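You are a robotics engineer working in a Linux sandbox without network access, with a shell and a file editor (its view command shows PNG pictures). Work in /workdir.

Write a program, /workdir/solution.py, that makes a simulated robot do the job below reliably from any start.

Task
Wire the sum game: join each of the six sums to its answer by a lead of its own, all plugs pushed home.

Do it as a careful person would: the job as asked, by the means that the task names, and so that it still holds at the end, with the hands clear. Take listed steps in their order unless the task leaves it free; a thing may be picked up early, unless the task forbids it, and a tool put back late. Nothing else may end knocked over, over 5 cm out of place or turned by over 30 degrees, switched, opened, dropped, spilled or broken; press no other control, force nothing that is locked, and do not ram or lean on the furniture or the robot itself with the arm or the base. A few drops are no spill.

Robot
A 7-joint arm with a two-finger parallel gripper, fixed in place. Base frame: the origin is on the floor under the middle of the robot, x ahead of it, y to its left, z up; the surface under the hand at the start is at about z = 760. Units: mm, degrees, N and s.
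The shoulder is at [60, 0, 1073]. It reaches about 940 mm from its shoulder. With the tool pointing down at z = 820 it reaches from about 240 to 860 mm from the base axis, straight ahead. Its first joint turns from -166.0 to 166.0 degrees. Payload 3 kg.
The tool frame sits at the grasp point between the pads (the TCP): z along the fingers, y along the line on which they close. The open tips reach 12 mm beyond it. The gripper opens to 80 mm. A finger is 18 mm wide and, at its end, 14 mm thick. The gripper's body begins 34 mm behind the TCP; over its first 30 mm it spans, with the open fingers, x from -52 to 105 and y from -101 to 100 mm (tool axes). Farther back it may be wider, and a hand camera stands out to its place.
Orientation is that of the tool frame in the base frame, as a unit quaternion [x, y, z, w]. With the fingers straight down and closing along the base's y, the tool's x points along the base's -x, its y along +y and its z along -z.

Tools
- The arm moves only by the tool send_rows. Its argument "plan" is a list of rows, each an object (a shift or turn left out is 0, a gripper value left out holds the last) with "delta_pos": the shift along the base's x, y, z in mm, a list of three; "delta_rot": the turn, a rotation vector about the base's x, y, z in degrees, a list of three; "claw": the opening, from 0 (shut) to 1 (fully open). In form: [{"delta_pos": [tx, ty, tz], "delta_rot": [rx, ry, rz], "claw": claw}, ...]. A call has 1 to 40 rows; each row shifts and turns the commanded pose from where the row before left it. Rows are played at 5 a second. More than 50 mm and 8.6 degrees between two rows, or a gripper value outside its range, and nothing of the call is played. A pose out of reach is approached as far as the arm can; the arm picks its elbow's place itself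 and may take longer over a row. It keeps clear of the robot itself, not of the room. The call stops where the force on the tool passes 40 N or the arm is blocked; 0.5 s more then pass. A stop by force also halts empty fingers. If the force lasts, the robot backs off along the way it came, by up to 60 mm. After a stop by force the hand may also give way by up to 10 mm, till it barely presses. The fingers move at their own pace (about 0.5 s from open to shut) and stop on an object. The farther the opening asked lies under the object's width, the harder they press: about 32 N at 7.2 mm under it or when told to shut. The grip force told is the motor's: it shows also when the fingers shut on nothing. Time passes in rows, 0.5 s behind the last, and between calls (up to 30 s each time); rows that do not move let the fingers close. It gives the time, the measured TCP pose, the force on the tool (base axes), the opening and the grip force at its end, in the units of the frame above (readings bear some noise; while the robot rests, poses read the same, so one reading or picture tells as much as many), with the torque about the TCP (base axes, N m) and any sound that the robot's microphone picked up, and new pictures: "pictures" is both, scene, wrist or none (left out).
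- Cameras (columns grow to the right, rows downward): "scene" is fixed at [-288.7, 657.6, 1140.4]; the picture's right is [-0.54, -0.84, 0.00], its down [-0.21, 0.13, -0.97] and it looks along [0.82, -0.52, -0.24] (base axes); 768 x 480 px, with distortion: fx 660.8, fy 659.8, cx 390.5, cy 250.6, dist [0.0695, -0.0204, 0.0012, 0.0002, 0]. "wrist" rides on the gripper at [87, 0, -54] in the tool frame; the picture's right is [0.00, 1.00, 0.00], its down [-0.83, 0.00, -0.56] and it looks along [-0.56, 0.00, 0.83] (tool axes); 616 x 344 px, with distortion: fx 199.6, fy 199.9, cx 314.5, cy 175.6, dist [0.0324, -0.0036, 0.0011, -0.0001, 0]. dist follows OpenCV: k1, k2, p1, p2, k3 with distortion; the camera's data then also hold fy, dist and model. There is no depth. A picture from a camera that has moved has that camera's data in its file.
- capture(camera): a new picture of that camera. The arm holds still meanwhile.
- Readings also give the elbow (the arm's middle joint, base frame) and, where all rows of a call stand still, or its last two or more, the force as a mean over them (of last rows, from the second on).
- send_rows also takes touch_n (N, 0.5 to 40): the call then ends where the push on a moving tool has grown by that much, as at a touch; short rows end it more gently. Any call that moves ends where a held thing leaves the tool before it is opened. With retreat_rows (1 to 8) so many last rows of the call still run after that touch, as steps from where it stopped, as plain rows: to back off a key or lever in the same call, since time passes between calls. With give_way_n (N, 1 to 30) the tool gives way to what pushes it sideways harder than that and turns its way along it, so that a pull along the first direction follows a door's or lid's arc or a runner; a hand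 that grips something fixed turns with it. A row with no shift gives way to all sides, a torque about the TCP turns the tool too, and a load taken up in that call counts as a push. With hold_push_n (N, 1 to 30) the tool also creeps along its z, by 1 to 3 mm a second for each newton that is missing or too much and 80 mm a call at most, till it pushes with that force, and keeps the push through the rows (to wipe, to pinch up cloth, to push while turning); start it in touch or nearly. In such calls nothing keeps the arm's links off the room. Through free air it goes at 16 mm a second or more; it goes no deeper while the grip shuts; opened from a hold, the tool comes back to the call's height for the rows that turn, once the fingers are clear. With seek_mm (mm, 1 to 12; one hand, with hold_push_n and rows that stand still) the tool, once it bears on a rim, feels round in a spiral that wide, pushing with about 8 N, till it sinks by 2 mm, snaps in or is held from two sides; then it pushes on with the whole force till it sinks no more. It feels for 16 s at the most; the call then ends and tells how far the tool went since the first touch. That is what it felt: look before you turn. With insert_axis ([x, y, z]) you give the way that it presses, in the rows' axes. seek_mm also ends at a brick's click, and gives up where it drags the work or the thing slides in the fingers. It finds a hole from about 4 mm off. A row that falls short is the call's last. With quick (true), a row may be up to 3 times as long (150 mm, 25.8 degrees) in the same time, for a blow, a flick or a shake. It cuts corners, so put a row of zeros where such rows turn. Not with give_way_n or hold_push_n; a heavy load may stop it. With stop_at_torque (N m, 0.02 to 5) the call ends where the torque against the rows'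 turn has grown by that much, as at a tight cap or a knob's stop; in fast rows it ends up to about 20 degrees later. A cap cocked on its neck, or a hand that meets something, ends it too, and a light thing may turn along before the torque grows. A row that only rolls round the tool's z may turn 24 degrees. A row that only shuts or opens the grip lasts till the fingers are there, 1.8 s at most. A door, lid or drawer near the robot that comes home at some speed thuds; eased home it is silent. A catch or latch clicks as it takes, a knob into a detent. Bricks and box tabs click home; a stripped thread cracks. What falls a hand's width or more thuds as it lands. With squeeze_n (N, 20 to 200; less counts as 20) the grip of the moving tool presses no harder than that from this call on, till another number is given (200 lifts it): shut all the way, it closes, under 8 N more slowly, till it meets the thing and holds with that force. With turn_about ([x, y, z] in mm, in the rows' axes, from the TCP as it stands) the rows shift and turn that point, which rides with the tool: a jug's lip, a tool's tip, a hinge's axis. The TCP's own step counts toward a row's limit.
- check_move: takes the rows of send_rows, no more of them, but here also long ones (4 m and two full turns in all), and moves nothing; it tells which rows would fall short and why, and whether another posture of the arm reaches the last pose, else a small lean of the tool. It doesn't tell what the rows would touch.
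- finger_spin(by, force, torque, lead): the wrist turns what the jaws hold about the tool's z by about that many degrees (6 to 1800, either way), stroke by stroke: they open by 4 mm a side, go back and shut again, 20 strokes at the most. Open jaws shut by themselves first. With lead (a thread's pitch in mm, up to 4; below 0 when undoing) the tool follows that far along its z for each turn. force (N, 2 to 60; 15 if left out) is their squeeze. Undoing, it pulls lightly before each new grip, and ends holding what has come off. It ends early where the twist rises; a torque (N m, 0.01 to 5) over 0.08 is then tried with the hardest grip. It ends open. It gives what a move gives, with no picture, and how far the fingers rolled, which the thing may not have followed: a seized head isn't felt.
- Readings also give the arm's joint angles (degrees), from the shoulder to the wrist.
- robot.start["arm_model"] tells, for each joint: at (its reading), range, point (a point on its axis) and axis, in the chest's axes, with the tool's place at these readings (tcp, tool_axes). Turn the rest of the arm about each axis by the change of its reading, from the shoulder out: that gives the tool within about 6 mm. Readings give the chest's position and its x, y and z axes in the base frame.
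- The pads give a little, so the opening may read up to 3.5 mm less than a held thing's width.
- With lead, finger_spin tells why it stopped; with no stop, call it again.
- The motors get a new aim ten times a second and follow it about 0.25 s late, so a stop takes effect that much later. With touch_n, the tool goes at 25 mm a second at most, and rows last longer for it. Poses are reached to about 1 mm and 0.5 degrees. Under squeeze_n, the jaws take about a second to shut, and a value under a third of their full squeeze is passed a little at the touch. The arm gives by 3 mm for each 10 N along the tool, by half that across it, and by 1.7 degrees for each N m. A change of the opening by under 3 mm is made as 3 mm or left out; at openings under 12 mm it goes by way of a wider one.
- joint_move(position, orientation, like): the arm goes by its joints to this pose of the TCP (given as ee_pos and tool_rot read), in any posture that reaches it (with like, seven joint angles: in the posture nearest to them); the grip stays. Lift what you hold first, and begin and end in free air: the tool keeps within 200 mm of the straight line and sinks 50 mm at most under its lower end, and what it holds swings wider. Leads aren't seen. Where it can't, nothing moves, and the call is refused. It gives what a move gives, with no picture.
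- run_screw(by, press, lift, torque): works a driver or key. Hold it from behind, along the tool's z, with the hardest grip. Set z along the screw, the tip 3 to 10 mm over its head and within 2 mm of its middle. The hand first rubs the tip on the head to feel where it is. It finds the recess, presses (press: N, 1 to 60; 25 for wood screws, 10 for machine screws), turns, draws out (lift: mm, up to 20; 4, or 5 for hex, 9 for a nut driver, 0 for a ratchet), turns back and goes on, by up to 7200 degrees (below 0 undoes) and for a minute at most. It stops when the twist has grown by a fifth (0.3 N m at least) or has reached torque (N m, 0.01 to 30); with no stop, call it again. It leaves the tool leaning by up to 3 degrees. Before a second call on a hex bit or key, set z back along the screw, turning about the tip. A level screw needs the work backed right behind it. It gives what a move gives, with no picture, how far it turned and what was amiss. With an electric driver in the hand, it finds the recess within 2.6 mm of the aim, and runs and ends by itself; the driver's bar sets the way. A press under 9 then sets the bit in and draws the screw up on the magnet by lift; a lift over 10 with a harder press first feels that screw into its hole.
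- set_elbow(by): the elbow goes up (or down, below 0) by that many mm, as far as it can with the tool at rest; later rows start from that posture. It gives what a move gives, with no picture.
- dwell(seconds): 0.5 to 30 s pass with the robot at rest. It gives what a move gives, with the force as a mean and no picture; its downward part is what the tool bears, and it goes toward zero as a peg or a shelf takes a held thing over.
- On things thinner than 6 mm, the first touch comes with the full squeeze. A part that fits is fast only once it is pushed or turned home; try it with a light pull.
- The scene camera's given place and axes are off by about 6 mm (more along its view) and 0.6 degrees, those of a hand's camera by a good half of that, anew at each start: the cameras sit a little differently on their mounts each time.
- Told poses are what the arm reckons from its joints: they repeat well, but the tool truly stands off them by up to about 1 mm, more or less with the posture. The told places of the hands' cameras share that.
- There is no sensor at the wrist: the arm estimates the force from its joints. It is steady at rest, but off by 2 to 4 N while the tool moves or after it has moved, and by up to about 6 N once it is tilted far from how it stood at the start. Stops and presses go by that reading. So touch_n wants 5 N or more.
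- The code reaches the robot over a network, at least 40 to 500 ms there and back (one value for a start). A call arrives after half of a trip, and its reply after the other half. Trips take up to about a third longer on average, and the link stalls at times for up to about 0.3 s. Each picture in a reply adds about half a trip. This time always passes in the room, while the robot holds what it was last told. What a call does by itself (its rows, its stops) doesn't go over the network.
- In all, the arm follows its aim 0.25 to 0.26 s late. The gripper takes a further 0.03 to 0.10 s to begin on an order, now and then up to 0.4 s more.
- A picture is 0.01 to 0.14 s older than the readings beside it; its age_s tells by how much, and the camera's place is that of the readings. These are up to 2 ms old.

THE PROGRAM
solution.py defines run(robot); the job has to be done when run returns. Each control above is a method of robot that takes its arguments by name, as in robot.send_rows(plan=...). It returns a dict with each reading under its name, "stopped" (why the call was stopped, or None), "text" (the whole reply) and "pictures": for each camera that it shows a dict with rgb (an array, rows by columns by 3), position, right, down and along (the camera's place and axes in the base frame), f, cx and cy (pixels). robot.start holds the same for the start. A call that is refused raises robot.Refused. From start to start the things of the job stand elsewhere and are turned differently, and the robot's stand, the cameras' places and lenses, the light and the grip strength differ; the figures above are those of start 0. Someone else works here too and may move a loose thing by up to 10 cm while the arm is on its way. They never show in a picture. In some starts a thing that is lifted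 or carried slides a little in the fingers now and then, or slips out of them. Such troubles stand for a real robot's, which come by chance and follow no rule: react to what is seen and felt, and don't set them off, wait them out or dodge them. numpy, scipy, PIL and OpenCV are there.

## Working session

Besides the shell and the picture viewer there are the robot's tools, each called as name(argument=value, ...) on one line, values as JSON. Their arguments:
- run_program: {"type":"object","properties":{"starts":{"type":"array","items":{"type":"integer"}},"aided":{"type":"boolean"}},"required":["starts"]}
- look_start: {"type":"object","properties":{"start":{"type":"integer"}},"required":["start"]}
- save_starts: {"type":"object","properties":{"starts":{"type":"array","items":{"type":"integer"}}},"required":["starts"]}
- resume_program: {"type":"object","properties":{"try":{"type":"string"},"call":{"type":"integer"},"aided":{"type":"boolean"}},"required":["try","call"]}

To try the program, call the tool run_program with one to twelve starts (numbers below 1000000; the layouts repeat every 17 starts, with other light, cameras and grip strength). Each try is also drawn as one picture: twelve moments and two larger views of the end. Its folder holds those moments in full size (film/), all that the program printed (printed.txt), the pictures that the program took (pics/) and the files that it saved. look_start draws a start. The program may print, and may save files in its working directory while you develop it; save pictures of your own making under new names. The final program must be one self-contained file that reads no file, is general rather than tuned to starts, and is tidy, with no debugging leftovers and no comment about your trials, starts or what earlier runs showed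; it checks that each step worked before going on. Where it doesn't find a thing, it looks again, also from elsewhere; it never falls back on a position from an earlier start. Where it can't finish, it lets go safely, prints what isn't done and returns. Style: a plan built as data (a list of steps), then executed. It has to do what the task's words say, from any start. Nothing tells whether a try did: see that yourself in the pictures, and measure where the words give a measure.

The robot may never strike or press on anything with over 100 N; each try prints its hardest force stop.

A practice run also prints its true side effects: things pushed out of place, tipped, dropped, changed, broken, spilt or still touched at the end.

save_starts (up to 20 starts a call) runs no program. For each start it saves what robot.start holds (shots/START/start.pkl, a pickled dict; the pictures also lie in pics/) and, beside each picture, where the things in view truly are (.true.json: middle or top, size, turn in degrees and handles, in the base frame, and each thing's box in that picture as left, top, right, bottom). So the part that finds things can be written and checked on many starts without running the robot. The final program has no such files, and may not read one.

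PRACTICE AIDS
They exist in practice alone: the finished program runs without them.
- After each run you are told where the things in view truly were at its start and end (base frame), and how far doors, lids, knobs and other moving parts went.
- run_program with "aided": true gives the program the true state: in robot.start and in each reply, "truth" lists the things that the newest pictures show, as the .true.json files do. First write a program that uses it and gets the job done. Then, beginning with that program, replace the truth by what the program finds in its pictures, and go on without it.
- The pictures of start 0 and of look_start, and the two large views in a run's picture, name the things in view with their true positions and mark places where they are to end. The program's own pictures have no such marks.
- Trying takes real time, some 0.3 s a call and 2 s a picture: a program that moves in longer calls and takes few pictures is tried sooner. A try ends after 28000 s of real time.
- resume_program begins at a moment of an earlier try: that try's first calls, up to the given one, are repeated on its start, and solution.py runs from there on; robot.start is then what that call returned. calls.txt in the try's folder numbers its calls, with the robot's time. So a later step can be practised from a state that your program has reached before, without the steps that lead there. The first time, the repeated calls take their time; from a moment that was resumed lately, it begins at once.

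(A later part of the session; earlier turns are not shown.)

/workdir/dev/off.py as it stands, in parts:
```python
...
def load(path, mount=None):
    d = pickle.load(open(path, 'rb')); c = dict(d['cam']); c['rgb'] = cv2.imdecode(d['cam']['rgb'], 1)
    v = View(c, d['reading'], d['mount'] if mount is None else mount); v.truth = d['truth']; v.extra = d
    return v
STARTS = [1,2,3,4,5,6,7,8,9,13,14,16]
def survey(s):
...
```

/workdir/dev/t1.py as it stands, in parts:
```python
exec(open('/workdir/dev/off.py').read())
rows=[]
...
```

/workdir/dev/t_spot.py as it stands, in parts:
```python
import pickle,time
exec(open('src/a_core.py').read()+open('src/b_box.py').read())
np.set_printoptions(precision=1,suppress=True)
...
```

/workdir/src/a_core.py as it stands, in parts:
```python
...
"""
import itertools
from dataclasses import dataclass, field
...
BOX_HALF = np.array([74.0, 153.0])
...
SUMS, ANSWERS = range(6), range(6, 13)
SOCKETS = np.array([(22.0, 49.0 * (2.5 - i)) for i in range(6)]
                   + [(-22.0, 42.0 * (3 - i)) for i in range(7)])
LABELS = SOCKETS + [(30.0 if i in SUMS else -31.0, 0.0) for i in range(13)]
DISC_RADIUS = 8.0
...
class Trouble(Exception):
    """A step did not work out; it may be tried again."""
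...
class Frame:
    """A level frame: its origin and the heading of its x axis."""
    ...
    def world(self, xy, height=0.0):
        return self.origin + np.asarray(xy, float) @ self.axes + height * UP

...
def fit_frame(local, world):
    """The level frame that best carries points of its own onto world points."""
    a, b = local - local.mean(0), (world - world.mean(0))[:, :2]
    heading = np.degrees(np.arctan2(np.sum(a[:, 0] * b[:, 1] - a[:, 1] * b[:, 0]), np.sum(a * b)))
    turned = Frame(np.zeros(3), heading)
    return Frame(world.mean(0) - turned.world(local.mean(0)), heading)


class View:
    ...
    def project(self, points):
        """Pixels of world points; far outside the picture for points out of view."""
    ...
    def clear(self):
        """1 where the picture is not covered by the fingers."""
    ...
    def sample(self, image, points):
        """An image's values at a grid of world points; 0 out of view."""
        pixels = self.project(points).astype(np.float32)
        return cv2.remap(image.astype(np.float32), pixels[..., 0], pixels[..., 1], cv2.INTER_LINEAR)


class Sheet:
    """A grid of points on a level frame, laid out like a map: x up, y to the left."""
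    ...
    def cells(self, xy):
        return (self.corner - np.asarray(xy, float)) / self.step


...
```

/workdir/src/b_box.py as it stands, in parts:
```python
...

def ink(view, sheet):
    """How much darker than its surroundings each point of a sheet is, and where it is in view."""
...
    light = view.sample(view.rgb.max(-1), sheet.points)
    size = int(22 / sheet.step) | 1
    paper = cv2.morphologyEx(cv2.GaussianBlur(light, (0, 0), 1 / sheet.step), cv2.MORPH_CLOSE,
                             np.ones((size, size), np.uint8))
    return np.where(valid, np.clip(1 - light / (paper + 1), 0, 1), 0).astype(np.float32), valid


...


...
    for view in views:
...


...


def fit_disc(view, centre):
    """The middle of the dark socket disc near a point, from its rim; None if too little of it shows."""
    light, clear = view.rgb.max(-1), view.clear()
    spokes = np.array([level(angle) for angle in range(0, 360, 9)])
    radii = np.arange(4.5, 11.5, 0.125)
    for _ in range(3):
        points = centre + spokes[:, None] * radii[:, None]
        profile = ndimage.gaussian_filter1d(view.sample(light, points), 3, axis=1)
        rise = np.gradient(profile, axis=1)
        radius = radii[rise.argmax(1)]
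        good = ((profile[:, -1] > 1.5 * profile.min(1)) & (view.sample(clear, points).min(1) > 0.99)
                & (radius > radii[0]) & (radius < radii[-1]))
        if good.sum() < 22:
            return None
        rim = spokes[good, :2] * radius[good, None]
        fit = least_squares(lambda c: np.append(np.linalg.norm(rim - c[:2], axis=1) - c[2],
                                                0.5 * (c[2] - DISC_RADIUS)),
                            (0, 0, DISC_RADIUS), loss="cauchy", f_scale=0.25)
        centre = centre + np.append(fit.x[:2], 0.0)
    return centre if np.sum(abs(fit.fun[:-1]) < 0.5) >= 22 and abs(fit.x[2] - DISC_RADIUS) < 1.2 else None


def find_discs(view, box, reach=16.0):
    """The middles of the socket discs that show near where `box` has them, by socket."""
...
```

View /workdir/v/a.png

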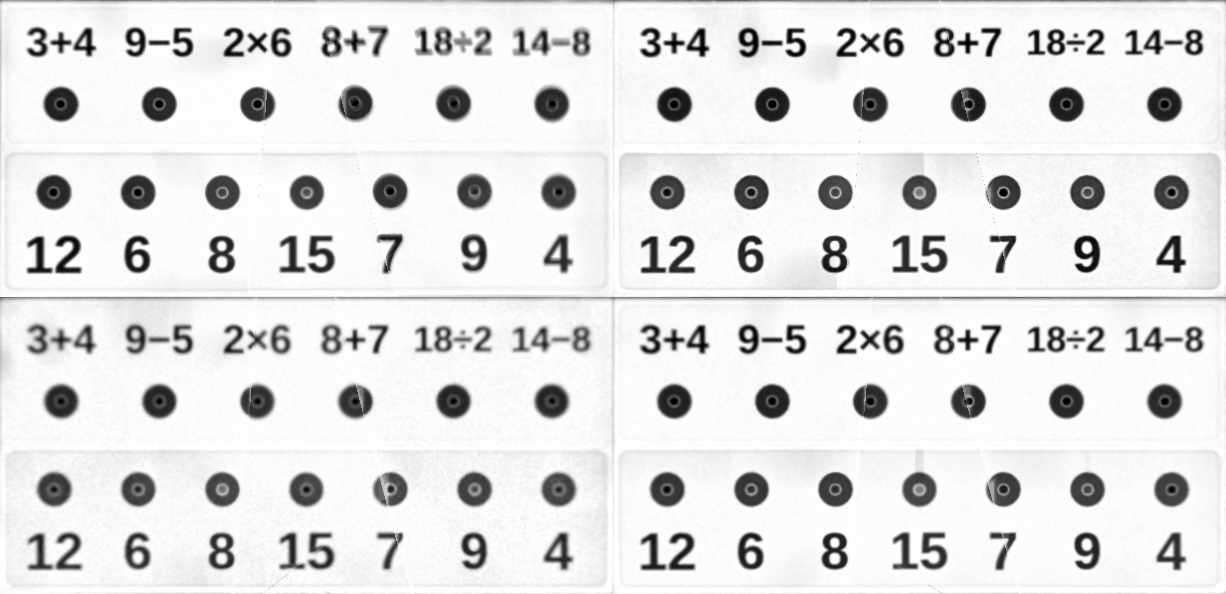

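View /workdir/v/b.png

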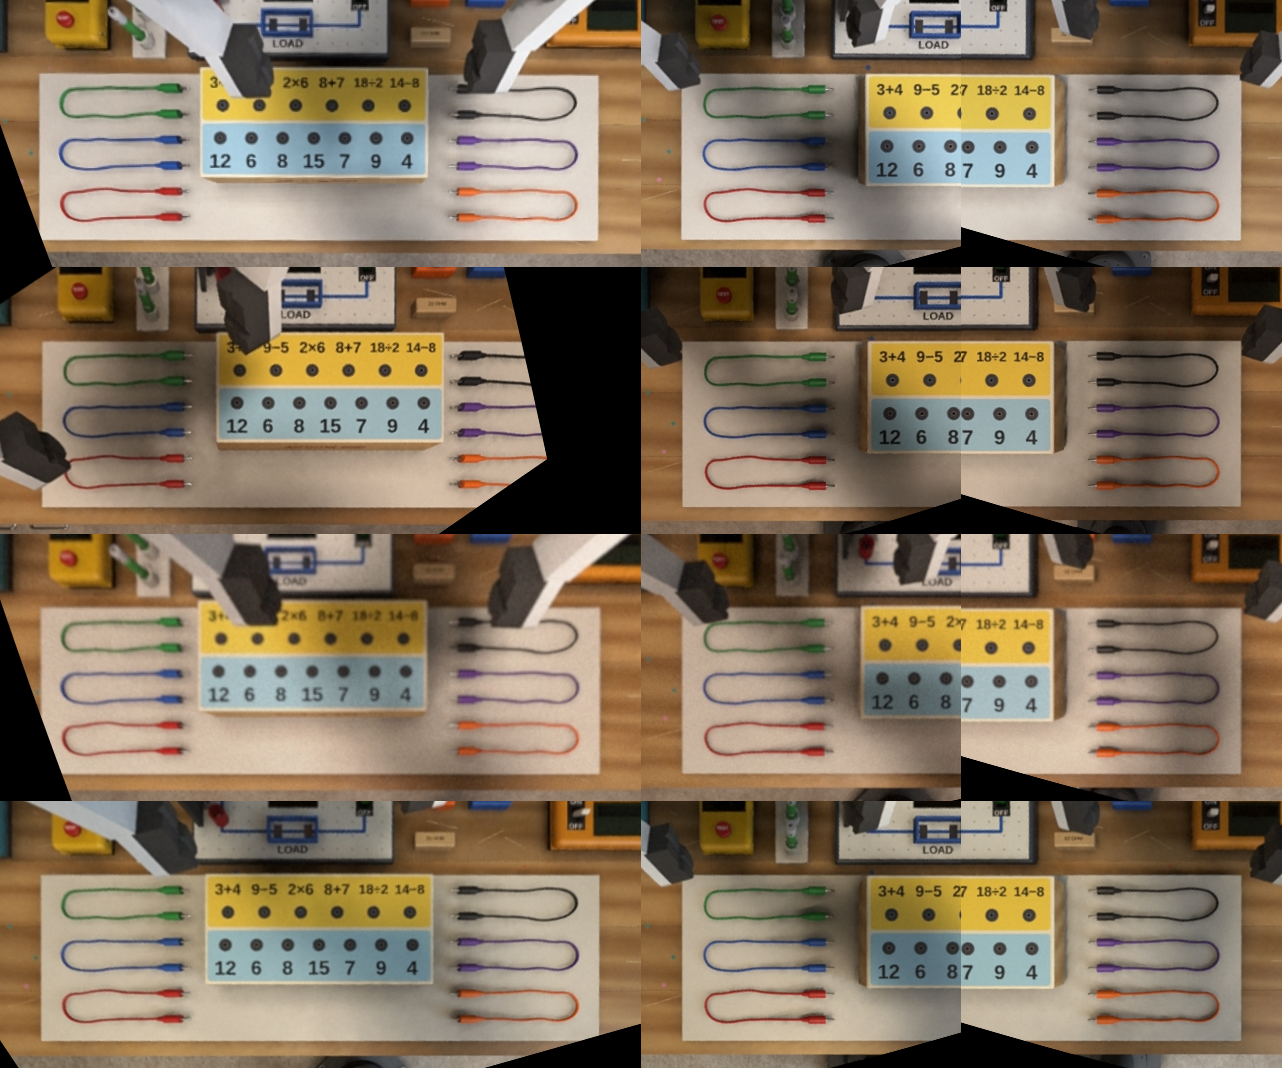

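```bash
cd /workdir; python3 - <<'EOF'
s=open('src/b_box.py').read()
old=s[s.index('def ink('):s.index('def fit_disc(')]
new='''def ink(view, sheet):
    """How much darker than its surroundings each point of a sheet is, and where it is in view."""
    valid = ndimage.binary_erosion(view.sample(view.clear(), sheet.points) > 0.99, iterations=2, border_value=1)
    light = view.sample(view.rgb.max(-1), sheet.points)
    size = int(22 / sheet.step) | 1
    paper = cv2.morphologyEx(cv2.GaussianBlur(light, (0, 0), 1 / sheet.step), cv2.MORPH_CLOSE,
                             np.ones((size, size), np.uint8))
    return np.where(valid, np.clip(1 - light / (paper + 1), 0, 1), 0).astype(np.float32), valid


def top_sheet(box, margin=0.0):
    return Sheet(box, BOX_HALF + margin, 0.5)


def map_top(views, box):
    """The print on the box's top, blended from the views that show each part best."""
    sheet, total, weights = top_sheet(box), 0.0, 1e-9
    for view in views:
        dark, valid = ink(view, sheet)
        rays = view.position - sheet.points
        sharpness = (100 * rays[..., 2] / np.sum(rays ** 2, -1)) ** 4
        inside = np.clip(ndimage.distance_transform_edt(valid) * sheet.step / 12 - 0.3, 0, 1)
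        total, weights = total + inside * sharpness * dark, weights + inside * sharpness
    return (total / weights).astype(np.float32)


def cut(image, sheet, xy, half):
    """The part of a sheet's image round a point."""
    (row, column), (rows, columns) = np.round(sheet.cells(xy)).astype(int), np.round(np.divide(half, sheet.step))
    return image[row - int(rows):row + int(rows) + 1, column - int(columns):column + int(columns) + 1]


'''
s=s.replace(old,new)
open('src/b_box.py','w').write(s)
EOF
cat > dev/t2.py <<'EOF'
exec(open('/workdir/dev/off.py').read())
TXT=['3+4','9-5','2x6','8+7','18/2','14-8','12','6','8','15','7','9','4']
def bounds(profile, at):
    x=np.arange(0,len(profile)-1,0.1); p=np.interp(x,np.arange(len(profile)),profile)
    on=x[p>at]; return on[0],on[-1]
acc={}
for s in STARTS:
    V,box=survey(s); top=map_top(V[2:8],box); sh=top_sheet(box)
    pickle.dump(top,open(f'/workdir/runs/011_start{s}/top.pkl','wb'))
    out=[]
    for i,t in enumerate(TXT):
        c=cut(top,sh,LABELS[i],(13,23 if i<6 else 19)); c=cv2.GaussianBlur(c,(0,0),0.7); lo,hi=np.median(c),np.percentile(c,98); c=np.clip((c-lo)/(hi-lo),0,1)
        r0,r1=bounds(c.max(1),0.5); c0,c1=bounds(c.max(0),0.5); h=r1-r0; w=c1-c0
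        out.append(f'{(w/h+0.1)/0.79:.2f}')
        if s==4: print(t,'h',h/2,'w',w/2,'mid',(r0+r1)/4-13,(c0+c1)/4-(23 if i<6 else 19))
        n=len(t); pitch=(w+0.1*h)/n
        for k,ch in enumerate(t):
            g=np.meshgrid(r0+(np.arange(40)+.5)*h/40,c0-0.05*h+pitch*(k+(np.arange(32)+.5)/32),indexing='ij')
            acc.setdefault(ch,[]).append(ndimage.map_coordinates(c,g,order=1))
    print(s,out)
G={k:np.mean(v,0) for k,v in acc.items()}
z=np.zeros((400,320),np.float32); cv2.ellipse(z,(160,200),(100,168),0,0,360,1,68); G['0']=cv2.resize(cv2.GaussianBlur(z,(0,0),14),(32,40),interpolation=cv2.INTER_AREA)
order='0123456789+-x/'
for r in range(10):
    print('    "'+''.join(''.join(' .:+#'[int(min(4,v*5.4))] for v in cv2.resize(G[ch],(8,10),interpolation=cv2.INTER_AREA)[r]) for ch in order)+'",')
EOF
python3 dev/t2.py
```

```text
1 ['3.09', '3.09', '3.11', '2.96', '3.71', '3.84', '1.95', '0.99', '1.02', '1.99', '0.96', '1.00', '1.10']
2 ['3.08', '3.07', '3.09', '3.07', '3.87', '3.99', '1.95', '0.99', '1.02', '1.99', '0.99', '1.00', '1.11']
3 ['3.04', '3.06', '3.08', '3.06', '3.82', '3.99', '1.94', '0.99', '1.02', '1.98', '0.99', '1.00', '1.10']
3+4 h 14.45 w 33.900000000000006 mid -0.9749999999999996 0.20000000000000284
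9-5 h 14.55 w 33.45 mid -0.9749999999999996 -0.07499999999999574
2x6 h 14.3 w 33.5 mid -1.049999999999999 -0.14999999999999858
8+7 h 14.3 w 33.2 mid -1.049999999999999 -0.44999999999999574
18/2 h 12.75 w 37.650000000000006 mid -1.125 -0.125
14-8 h 12.6 w 38.300000000000004 mid -1.0500000000000007 0.05000000000000071
12 h 18.5 w 26.650000000000006 mid -0.09999999999999787 0.22500000000000142
6 h 18.300000000000004 w 12.5 mid -0.1999999999999993 -0.3999999999999986
8 h 18.200000000000003 w 12.950000000000001 mid -0.14999999999999858 -0.3249999999999993
15 h 18.35 w 27.05 mid -0.1750000000000007 0.32500000000000284
7 h 18.400000000000002 w 12.700000000000001 mid -0.09999999999999964 -0.1999999999999993
9 h 18.3 w 12.600000000000001 mid -0.15000000000000036 -0.14999999999999858
4 h 18.450000000000003 w 14.350000000000001 mid -0.125 -0.22499999999999787
4 ['3.10', '3.04', '3.09', '3.07', '3.86', '3.97', '1.95', '0.99', '1.03', '1.99', '1.00', '1.00', '1.11']
5 ['3.07', '3.06', '3.06', '3.04', '3.88', '4.01', '1.96', '0.99', '1.02', '2.00', '1.00', '1.00', '1.11']
6 ['3.10', '3.05', '3.04', '3.02', '3.86', '4.03', '1.95', '0.99', '1.02', '1.99', '1.00', '1.00', '1.11']
7 ['3.06', '3.08', '3.09', '3.10', '3.88', '3.98', '1.93', '0.99', '1.02', '2.01', '0.99', '1.00', '1.10']
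8 ['3.03', '3.06', '3.07', '3.07', '3.86', '3.96', '1.94', '0.99', '1.01', '2.00', '0.98', '0.99', '1.09']
9 ['3.10', '3.07', '3.08', '3.06', '3.87', '4.02', '1.95', '0.99', '1.01', '1.99', '1.00', '1.00', '1.11']
13 ['3.07', '3.07', '3.06', '3.02', '3.87', '4.02', '1.95', '0.99', '1.02', '2.01', '0.99', '1.00', '1.10']
14 ['3.10', '3.05', '3.07', '3.07', '3.90', '4.03', '1.95', '0.99', '1.01', '1.99', '0.99', '0.99', '1.10']
16 ['3.11', '3.07', '3.09', '3.09', '3.88', '3.98', '1.94', '0.99', '1.01', '1.98', '0.99', '1.00', '1.12']
    "  :##:   .:#+    .+##+.  :+##+.    .++.  +####+   :##+. .######: :+##+.  .+##+                                  ",
    " :####: .+###   .##++##..##+##+    +##. .##::::  :#++#+ .++++##:.##:+##..##++#+    ..                      ..   ",
    " ##..## :::##   .+:  ##..+: .#+   :###. .#+     .##. ..     .##.:#+ .##.:#+  ##.   ++           .+:  :+.   ::   ",
    ".#+  :#.  .##       .##.    :#+  .+++#. .##:::  .#+.:.      +#: .##..##.:#:  +#:  .#+            +#::#+    ..   ",
    ".#:  :#:  .##       +#+   .+##.  ++.+#. .#####+ :#####+    .#+   :####: .##..##:.:+##+:.:+++++:.  +##+  ::+++::.",
    ".#:  :#:  .##     .+#+.   .+##: :#: +#:  :: .##::##..##:   +#.  .+#++#+. +#####::######::+###++.  :##+  :++++++:",
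    ".#+  :#.  .##    .##+       .##.+#++##+.     :#::#+  :#:  .##   :#+  +#:  .:.+#. ..##.           :#++#:   ....  ",
    " ##. ##   .##    +#+    :+. .##.:######:.:.  +#:.##  +#:  :#+   +#:  +#: .. .##.   ++           .++. ++.   ::   ",
    " :####: .:+##::.:##++::.:##++#+    .+#: .##++##. +#++##.  +#:   :##::##..##++#:    ::            .    .    :.   ",
    "  :##:  :+###++.:#####+. :+##+.     :+.  :+##+.   +##+.   +#.    :+##+.  .+##:                                  ",
```

```bash
cd /workdir; cat >> src/b_box.py <<'EOF'


def track_box(view, box, top, reach=14.0):
    """The box's frame from the labels and discs that show within `reach` of `box`; None if they do not fit."""
    marks = np.vstack([SOCKETS, LABELS])
    pattern = top_sheet(box)
    for search in (reach, 4.0):
        sheet = top_sheet(box, 30.0)
        dark, valid = ink(view, sheet)
        used, places = [], []
        for index, mark in enumerate(marks):
            half = np.array([11.0, 11.0 if index < len(SOCKETS) else 20.0])
            if cut(valid, sheet, mark, half).mean() < 0.85:
                continue
            score = cv2.matchTemplate(cut(dark, sheet, mark, half + search), cut(top, pattern, mark, half),
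                                      cv2.TM_CCOEFF_NORMED)
            if score.max() > 0.7:
                peak = ndimage.center_of_mass(np.clip(score - score.max() + 0.04, 0, None))
                used.append(index)
                places.append(box.world(mark + search - np.array(peak) * sheet.step))
        if len(used) < 4:
            return None
        local, places, used = marks[used], np.array(places), np.array(used)
        guesses = [fit_frame(local[list(pair)], places[list(pair)])
                   for pair in itertools.combinations(range(len(used)), 2)]
        agree = max((np.linalg.norm(guess.world(local) - places, axis=1) < 1.5 for guess in guesses), key=np.sum)
        if agree.sum() < 4 or np.sum(used[agree] >= len(SOCKETS)) < 2:
            return None
        box = fit_frame(local[agree], places[agree])
    return box
EOF
cat > src/c_read.py <<'EOF'


# ---------------------------------------------------------------- reading the sums

GLYPHS = "0123456789+-*/"
FONT = np.array([[" .:+#".index(shade) for shade in row] for row in (
    "  :##:   .:#+    .+##+.  :+##+.    .++.  +####+   :##+. .######: :+##+.  .+##+                                  ",
    " :####: .+###   .##++##..##+##+    +##. .##::::  :#++#+ .++++##:.##:+##..##++#+    ..                      ..   ",
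    " ##..## :::##   .+:  ##..+: .#+   :###. .#+     .##. ..     .##.:#+ .##.:#+  ##.   ++           .+:  :+.   ::   ",
    ".#+  :#.  .##       .##.    :#+  .+++#. .##:::  .#+.:.      +#: .##..##.:#:  +#:  .#+            +#::#+    ..   ",
    ".#:  :#:  .##       +#+   .+##.  ++.+#. .#####+ :#####+    .#+   :####: .##..##:.:+##+:.:+++++:.  +##+  ::+++::.",
    ".#:  :#:  .##     .+#+.   .+##: :#: +#:  :: .##::##..##:   +#.  .+#++#+. +#####::######::+###++.  :##+  :++++++:",
    ".#+  :#.  .##    .##+       .##.+#++##+.     :#::#+  :#:  .##   :#+  +#:  .:.+#. ..##.           :#++#:   ....  ",
    " ##. ##   .##    +#+    :+. .##.:######:.:.  +#:.##  +#:  :#+   +#:  +#: .. .##.   ++           .++. ++.   ::   ",
    " :####: .:+##::.:##++::.:##++#+    .+#: .##++##. +#++##.  +#:   :##::##..##++#:    ::            .    .    :.   ",
    "  :##:  :+###++.:#####+. :+##+.     :+.  :+##+.   +##+.   +#.    :+##+.  .+##:                                  ",
)], np.float32).reshape(10, len(GLYPHS), 8).transpose(1, 0, 2)
OPERATIONS = {"+": operator.add, "-": operator.sub, "*": operator.mul, "/": operator.truediv}


def read_label(patch):
    """The text in a patch of print. All glyphs are equally wide, so the patch is cut into equal cells."""
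    patch = cv2.GaussianBlur(patch, (0, 0), 0.7)
    patch = np.clip((patch - np.median(patch)) / (np.percentile(patch, 98) - np.median(patch) + 1e-6), 0, 1)
    rows, columns = np.nonzero(patch > 0.5)
    height, width = np.ptp(rows) + 1.0, np.ptp(columns) + 1.0
    count = max(1, round((width / height + 0.1) / 0.79))
    pitch, text = (width + 0.1 * height) / count, ""
    for place in range(count):
        scores = []
        for down, right in itertools.product((-1.0, -0.5, 0.0), (-2.5, -1.5, -0.5, 0.5, 1.5)):
            grid = np.meshgrid(rows.min() + down + height * np.linspace(0, 1, 40),
                               columns.min() + right - 0.05 * height + pitch * (place + np.linspace(0, 1, 32)),
                               indexing="ij")
            cell = cv2.resize(ndimage.map_coordinates(patch, grid, order=1), (8, 10), interpolation=cv2.INTER_AREA)
            scores.append([np.corrcoef(cell.ravel() + 1e-6 * glyph.ravel(), glyph.ravel())[0, 1] for glyph in FONT])
        text += GLYPHS[np.max(scores, 0).argmax()]
    return text


def read_pairs(top, box):
    """For each sum its text, its socket and the socket of its answer."""
    sheet = top_sheet(box)
    texts = [read_label(cut(top, sheet, LABELS[i], (13, 23 if i in SUMS else 19))) for i in range(len(SOCKETS))]
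    answers = {int(texts[i]): i for i in ANSWERS if texts[i].isdigit()}
    pairs = []
    for index in SUMS:
        terms = re.fullmatch(r"(\d+)(\D)([1-9]\d*)", texts[index])
        result = terms and OPERATIONS[terms[2]](int(terms[1]), int(terms[3]))
        if result not in answers:
            raise Trouble(f"the labels make no sense: {texts}")
        pairs.append((f"{texts[index]}={result:g}", index, answers.pop(result)))
    return pairs
EOF
sed -i 's/^import itertools$/import itertools\nimport operator\nimport re/' src/a_core.py
sed -i 's/LABELS = SOCKETS + \[(30.0 if/LABELS = SOCKETS + [(31.0 if/' src/a_core.py
cat > dev/t3.py <<'EOF'
exec(open('/workdir/dev/off.py').read())
import time
rng=np.random.default_rng(0)
for s in STARTS:
    V,box=survey(s); top=pickle.load(open(f'/workdir/runs/011_start{s}/top.pkl','rb'))
    t=time.time(); P=read_pairs(top,box); t=time.time()-t
    out=[]
    for v in V:
        g=Frame(box.world(rng.uniform(-7,7,2)),box.heading+rng.uniform(-3,3)); b=track_box(v,g,top)
        out.append('none' if b is None else '%.1f/%.1f'%(np.linalg.norm(b.origin-box.origin),b.heading-box.heading))
    bad=[track_box(v,Frame(box.world((0,d)),box.heading),top) is not None for v in V for d in (42,-49,90)]
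    print(s,''.join(f'{a}>{b} ' for _,a,b in P),'%.1fs'%t,*out,sum(bad))
    cols={}
    for v in (V[1],V[8]):
        for tr in v.truth:
            if tr['name'].endswith('plug'):
                p=v.project(np.array(tr['centre'])+[0,0,2]); 
                if 3<p[0]<612 and 3<p[1]<340 and (box.local(tr['centre'])[1]>0)==(v is V[1]): cols.setdefault(tr['name'][:-5],[]).append(v.rgb[int(p[1]+.5),int(p[0]+.5)])
    if s in (1,4,8,14): print('    ',{k:np.array(c).tolist() for k,c in cols.items()}, V[1].sample(V[1].rgb,box.world([[(-100,170),(0,300)]],-35)).round())
EOF
python3 dev/t3.py
```

```text
Traceback (most recent call last):
  File "/workdir/dev/t3.py", line 6, in <module>
    t=time.time(); P=read_pairs(top,box); t=time.time()-t
                     ~~~~~~~~~~^^^^^^^^^
  File "/workdir/src/c_read.py", line 51, in read_pairs
    raise Trouble(f"the labels make no sense: {texts}")
Trouble: the labels make no sense: ['3+4', '9-5', '2*6', '8+7', '18+2', '14-8', '12', '6', '8', '15', '7', '9', '4']
```

```bash
cd /workdir; cat > dev/t4.py <<'EOF'
exec(open('/workdir/dev/off.py').read())
for s in STARTS:
    V,box=survey(s); out=[]
    for v in V[2:8]:
        D=find_discs(v,box); f=fit_frame(SOCKETS[list(D)],np.array(list(D.values())))
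        out.append('%.1f,%.1f,%.1f'%(*box.local(f.origin),f.heading-box.heading))
    print(s,*out,'|',[round(v.picture.get('age_s',-1),2) for v in V[2:8]], [t['centre'] for v in (V[2],V[7]) for t in v.truth if 'box' in t['name'] or 'game' in t['name']])
print([t['name'] for t in V[4].truth])
EOF
python3 dev/t4.py
```

```text
1 -0.0,0.1,-0.0 0.0,0.1,-0.0 0.1,-0.2,-0.0 -0.2,0.4,-0.1 -0.3,-0.3,-0.1 1.1,0.2,-0.0 | [0.12, 0.12, 0.13, 0.1, 0.11, 0.1] []
2 0.0,-0.0,-0.0 -0.0,-0.0,0.0 0.0,0.1,0.0 -0.1,-0.2,0.0 0.1,0.0,0.0 -0.0,-0.0,-0.0 | [0.04, 0.02, 0.03, 0.04, 0.04, 0.03] [[350.0, 440.0, 787.0]]
3 -0.1,0.0,-0.0 0.1,-0.2,-0.0 -0.0,0.2,0.0 -0.1,0.0,-0.1 0.1,0.0,0.0 -0.1,-0.0,0.0 | [0.13, 0.12, 0.12, 0.13, 0.14, 0.14] []
4 -0.1,-0.0,-0.0 0.1,0.1,0.0 -0.1,-0.0,0.0 -0.1,-0.2,-0.0 0.1,0.1,-0.0 -0.1,-0.0,0.0 | [0.03, 0.04, 0.01, 0.02, 0.04, 0.03] []
5 -0.3,0.1,-0.0 0.1,-0.2,-0.0 0.1,0.1,-0.0 -0.1,-0.2,-0.0 -0.1,0.0,-0.0 0.1,0.1,0.0 | [0.04, 0.05, 0.05, 0.04, 0.04, 0.04] []
6 -0.0,0.1,-0.1 -0.0,0.2,0.0 -0.0,-0.2,-0.0 -0.2,-0.2,-0.0 -0.1,0.0,-0.0 0.3,-0.0,-0.1 | [0.03, 0.05, 0.02, 0.02, 0.04, 0.03] []
7 -0.1,0.0,-0.1 -0.1,-0.1,0.0 0.3,0.0,-0.1 -0.1,-0.0,0.0 -0.2,0.0,0.0 0.1,-0.0,-0.0 | [0.05, 0.03, 0.05, 0.04, 0.05, 0.02] []
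8 0.0,-0.0,-0.1 -0.1,0.1,-0.0 0.0,-0.0,0.0 -0.1,-0.0,-0.0 -0.0,-0.1,0.0 0.1,-0.0,-0.1 | [0.03, 0.03, 0.05, 0.03, 0.03, 0.04] []
9 -0.2,-0.0,-0.0 -0.0,-0.0,-0.0 0.1,-0.1,0.0 0.1,-0.0,-0.0 -0.1,0.2,-0.0 -0.0,-0.0,-0.0 | [0.04, 0.04, 0.03, 0.04, 0.03, 0.04] []
13 -0.2,0.0,-0.1 -0.2,-0.2,-0.0 0.2,0.1,-0.0 -0.0,0.1,-0.0 -0.1,-0.0,-0.0 0.1,0.0,-0.0 | [0.09, 0.07, 0.08, 0.09, 0.08, 0.09] []
14 0.0,0.0,-0.0 -0.0,-0.0,0.0 -0.0,0.1,0.0 -0.1,-0.1,-0.0 0.1,-0.1,0.0 0.0,-0.0,-0.0 | [0.03, 0.03, 0.01, 0.05, 0.03, 0.02] []
16 0.1,0.0,-0.0 0.0,-0.1,0.0 -0.2,0.5,0.0 -0.1,-0.1,0.0 0.2,-0.3,0.0 -0.1,0.0,0.0 | [0.03, 0.03, 0.05, 0.05, 0.04, 0.03] []
['red lead', 'red plug', 'red plug', 'blue lead', 'blue plug', 'blue plug', 'green lead', 'green plug', 'green plug', 'orange lead', 'orange plug', 'orange plug', 'purple lead', 'purple plug', 'purple plug', 'black lead']
```

```bash
cd /workdir; python3 - <<'EOF'
s=open('src/b_box.py').read()
old=s[s.index('def map_top('):s.index('def cut(')]
s=s.replace(old,'')
new='''def map_top(views, box):
    """The print on the box's top, blended from the views that show each part best."""
    total, weights = 0.0, 1e-9
    for view in views:
        discs = find_discs(view, box)
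        if len(discs) < 4:
            continue
        sheet = top_sheet(fit_frame(SOCKETS[list(discs)], np.array(list(discs.values()))))
        dark, valid = ink(view, sheet)
        rays = view.position - sheet.points
        sharpness = (100 * rays[..., 2] / np.sum(rays ** 2, -1)) ** 4
        inside = np.clip(ndimage.distance_transform_edt(valid) * sheet.step / 12 - 0.3, 0, 1)
        total, weights = total + inside * sharpness * dark, weights + inside * sharpness
    return (total / weights).astype(np.float32)


'''
s=s.replace('def track_box(',new+'def track_box(')
open('src/b_box.py','w').write(s)
s=open('src/c_read.py').read()
s=s[:s.index('def read_label')]+'''def read_label(patch):
    """The likely texts of a patch of print, best first. All glyphs are equally wide."""
    patch = cv2.GaussianBlur(patch, (0, 0), 0.7)
    patch = np.clip((patch - np.median(patch)) / (np.percentile(patch, 98) - np.median(patch) + 1e-6), 0, 1)
    rows, columns = np.nonzero(patch > 0.5)
    height, width = np.ptp(rows) + 1.0, np.ptp(columns) + 1.0
    count = int(np.clip(round((width / height + 0.1) / 0.79), 1, 5))
    pitch, choices = (width + 0.1 * height) / count, []
    for place in range(count):
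        scores = np.zeros(len(GLYPHS))
        for down, right in itertools.product((-1.0, -0.5, 0.0), (-2.5, -1.5, -0.5, 0.5, 1.5)):
            grid = np.meshgrid(rows.min() + down + height * np.linspace(0, 1, 40),
                               columns.min() + right - 0.05 * height + pitch * (place + np.linspace(0, 1, 32)),
                               indexing="ij")
            cell = cv2.resize(ndimage.map_coordinates(patch, grid, order=1), (8, 10), interpolation=cv2.INTER_AREA)
            scores = np.maximum(scores, [cv2.matchTemplate(cell, glyph, cv2.TM_CCOEFF_NORMED)[0, 0] for glyph in FONT])
        choices.append([(score, glyph) for score, glyph in zip(scores, GLYPHS) if score >= scores.max() - 0.05])
    readings = sorted(itertools.product(*choices), key=lambda glyphs: -sum(score for score, _ in glyphs))
    return ["".join(glyph for _, glyph in glyphs) for glyphs in readings]


def value_of(text):
    terms = re.fullmatch(r"(\\d+)(?:(\\D)([1-9]\\d*))?", text)
    return terms and (OPERATIONS[terms[2]](int(terms[1]), int(terms[3])) if terms[2] else int(terms[1]))


def read_pairs(top, box):
    """For each sum its text, its socket and the socket of its answer."""
    sheet = top_sheet(box)
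    texts = [read_label(cut(top, sheet, LABELS[i], (13, 23 if i in SUMS else 19))) for i in range(len(SOCKETS))]
    answers = {int(texts[i][0]): i for i in ANSWERS if texts[i][0].isdigit()}
    pairs = []
    for index in SUMS:
        text = next((text for text in texts[index] if value_of(text) in answers), None)
        if text is None:
            raise Trouble(f"the sum read as {texts[index][0]} has no answer on the box")
        pairs.append((f"{text}={value_of(text):g}", index, answers.pop(value_of(text))))
    return pairs
'''
s=s.replace(".transpose(1, 0, 2)",".transpose(1, 0, 2).copy()")
open('src/c_read.py','w').write(s)
s=open('dev/t3.py').read()
s=s.replace("top=pickle.load(open(f'/workdir/runs/011_start{s}/top.pkl','rb'))","top=map_top(V[2:8],box); pickle.dump(top,open(f'/workdir/runs/011_start{s}/top.pkl','wb')); print([r for i in range(13) if len(r:=read_label(cut(top,top_sheet(box),LABELS[i],(13,23 if i<6 else 19))))>1],end=' ')")
open('dev/t3.py','w').write(s)
EOF
python3 dev/t3.py
```

```text
[] 1 0>10 1>12 2>6 3>9 4>11 5>7  0.4s 0.9/-0.2 0.9/-0.1 0.1/-0.1 0.1/-0.0 0.2/-0.0 0.5/-0.1 0.4/-0.1 1.1/-0.0 0.1/-0.2 1
     {'red': [[157, 56, 53], [143, 54, 52]], 'blue': [[25, 37, 73], [18, 29, 59]], 'green': [[46, 87, 51], [75, 131, 80]], 'orange': [[163, 75, 36], [176, 82, 39]], 'purple': [[79, 54, 107], [81, 54, 109]]} [[[129. 124. 117.]
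  [110. 105. 100.]]]
[] 2 0>10 1>12 2>6 3>9 4>11 5>7  0.4s 0.3/0.0 0.7/-0.0 0.0/-0.0 0.1/-0.0 0.1/0.0 0.2/-0.0 0.1/0.0 0.1/-0.0 0.2/0.0 1
[['18/2', '18+2']] 3 0>10 1>12 2>6 3>9 4>11 5>7  0.4s 0.7/-0.1 0.8/-0.1 0.2/-0.1 0.2/-0.0 0.2/0.0 0.0/-0.1 0.1/0.0 0.2/0.0 0.7/-0.0 12
[] 4 0>10 1>12 2>6 3>9 4>11 5>7  0.4s 1.0/-0.1 0.4/0.0 0.1/-0.0 0.1/0.0 0.1/0.0 0.2/-0.0 0.1/0.0 0.1/0.0 0.4/-0.0 0
     {'red': [[166, 71, 63], [126, 48, 42]], 'blue': [[31, 41, 67], [22, 32, 55]], 'green': [[55, 88, 51], [59, 102, 55]], 'orange': [[137, 61, 29], [159, 74, 38]], 'purple': [[80, 55, 89], [72, 46, 80]]} [[[106.  94.  80.]
  [102.  89.  77.]]]
[] 5 0>10 1>12 2>6 3>9 4>11 5>7  0.4s 0.6/-0.1 0.5/-0.1 0.3/-0.1 0.2/-0.0 0.1/-0.0 0.2/-0.0 0.1/-0.0 0.1/0.0 1.0/-0.0 1
[] 6 0>10 1>12 2>6 3>9 4>11 5>7  0.4s 0.4/-0.1 0.5/-0.1 0.1/-0.1 0.2/-0.0 0.2/-0.0 0.3/-0.1 0.1/-0.0 0.3/-0.0 0.9/-0.0 0
[['18/2', '18+2']] 7 0>10 1>12 2>6 3>9 4>11 5>7  0.4s 0.6/0.0 0.6/0.0 0.2/-0.1 0.2/0.0 0.3/-0.1 0.1/-0.0 0.2/0.0 0.0/0.0 0.9/0.0 8
[['18/2', '18+2']] 8 0>10 1>12 2>6 3>9 4>11 5>7  0.4s 0.4/-0.0 0.5/-0.0 0.1/-0.1 0.2/-0.0 0.0/-0.0 0.1/-0.0 0.0/0.0 0.0/-0.0 0.3/0.0 10
     {'red': [[181, 63, 57], [154, 45, 39]], 'blue': [[47, 59, 107], [36, 48, 83]], 'green': [[51, 91, 47], [57, 102, 54]], 'orange': [[229, 113, 61], [233, 117, 68]], 'purple': [[120, 80, 133], [130, 91, 142]]} [[[181. 159. 141.]
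  [178. 158. 138.]]]
[] 9 0>10 1>12 2>6 3>9 4>11 5>7  0.4s 0.5/0.0 0.7/-0.0 0.2/-0.0 0.0/0.0 0.2/0.0 0.1/-0.0 0.2/-0.0 0.1/-0.0 0.5/0.0 1
[['18/2', '18+2']] 13 0>10 1>12 2>6 3>9 4>11 5>7  0.4s 0.7/0.1 0.7/-0.1 0.1/-0.1 0.3/-0.0 0.2/-0.0 0.1/-0.0 0.1/-0.0 0.1/-0.0 0.7/-0.1 2
[] 14 0>10 1>12 2>6 3>9 4>11 5>7  0.4s 0.0/-0.0 0.3/-0.0 0.1/-0.0 0.1/0.0 0.2/0.0 0.1/-0.0 0.1/0.0 0.0/-0.0 0.1/0.0 0
     {'red': [[175, 66, 57], [176, 67, 56]], 'blue': [[53, 74, 117], [38, 55, 90]], 'green': [[27, 62, 27], [38, 79, 38]], 'orange': [[191, 95, 49], [192, 89, 38]], 'purple': [[115, 83, 135], [109, 76, 128]]} [[[191. 179. 157.]
  [172. 159. 138.]]]
[] 16 0>10 1>12 2>6 3>9 4>11 5>7  0.4s 1.6/-0.0 1.4/0.1 0.1/-0.0 0.1/0.1 0.6/0.0 0.2/-0.0 0.3/0.0 0.1/0.0 1.4/-0.1 1
```

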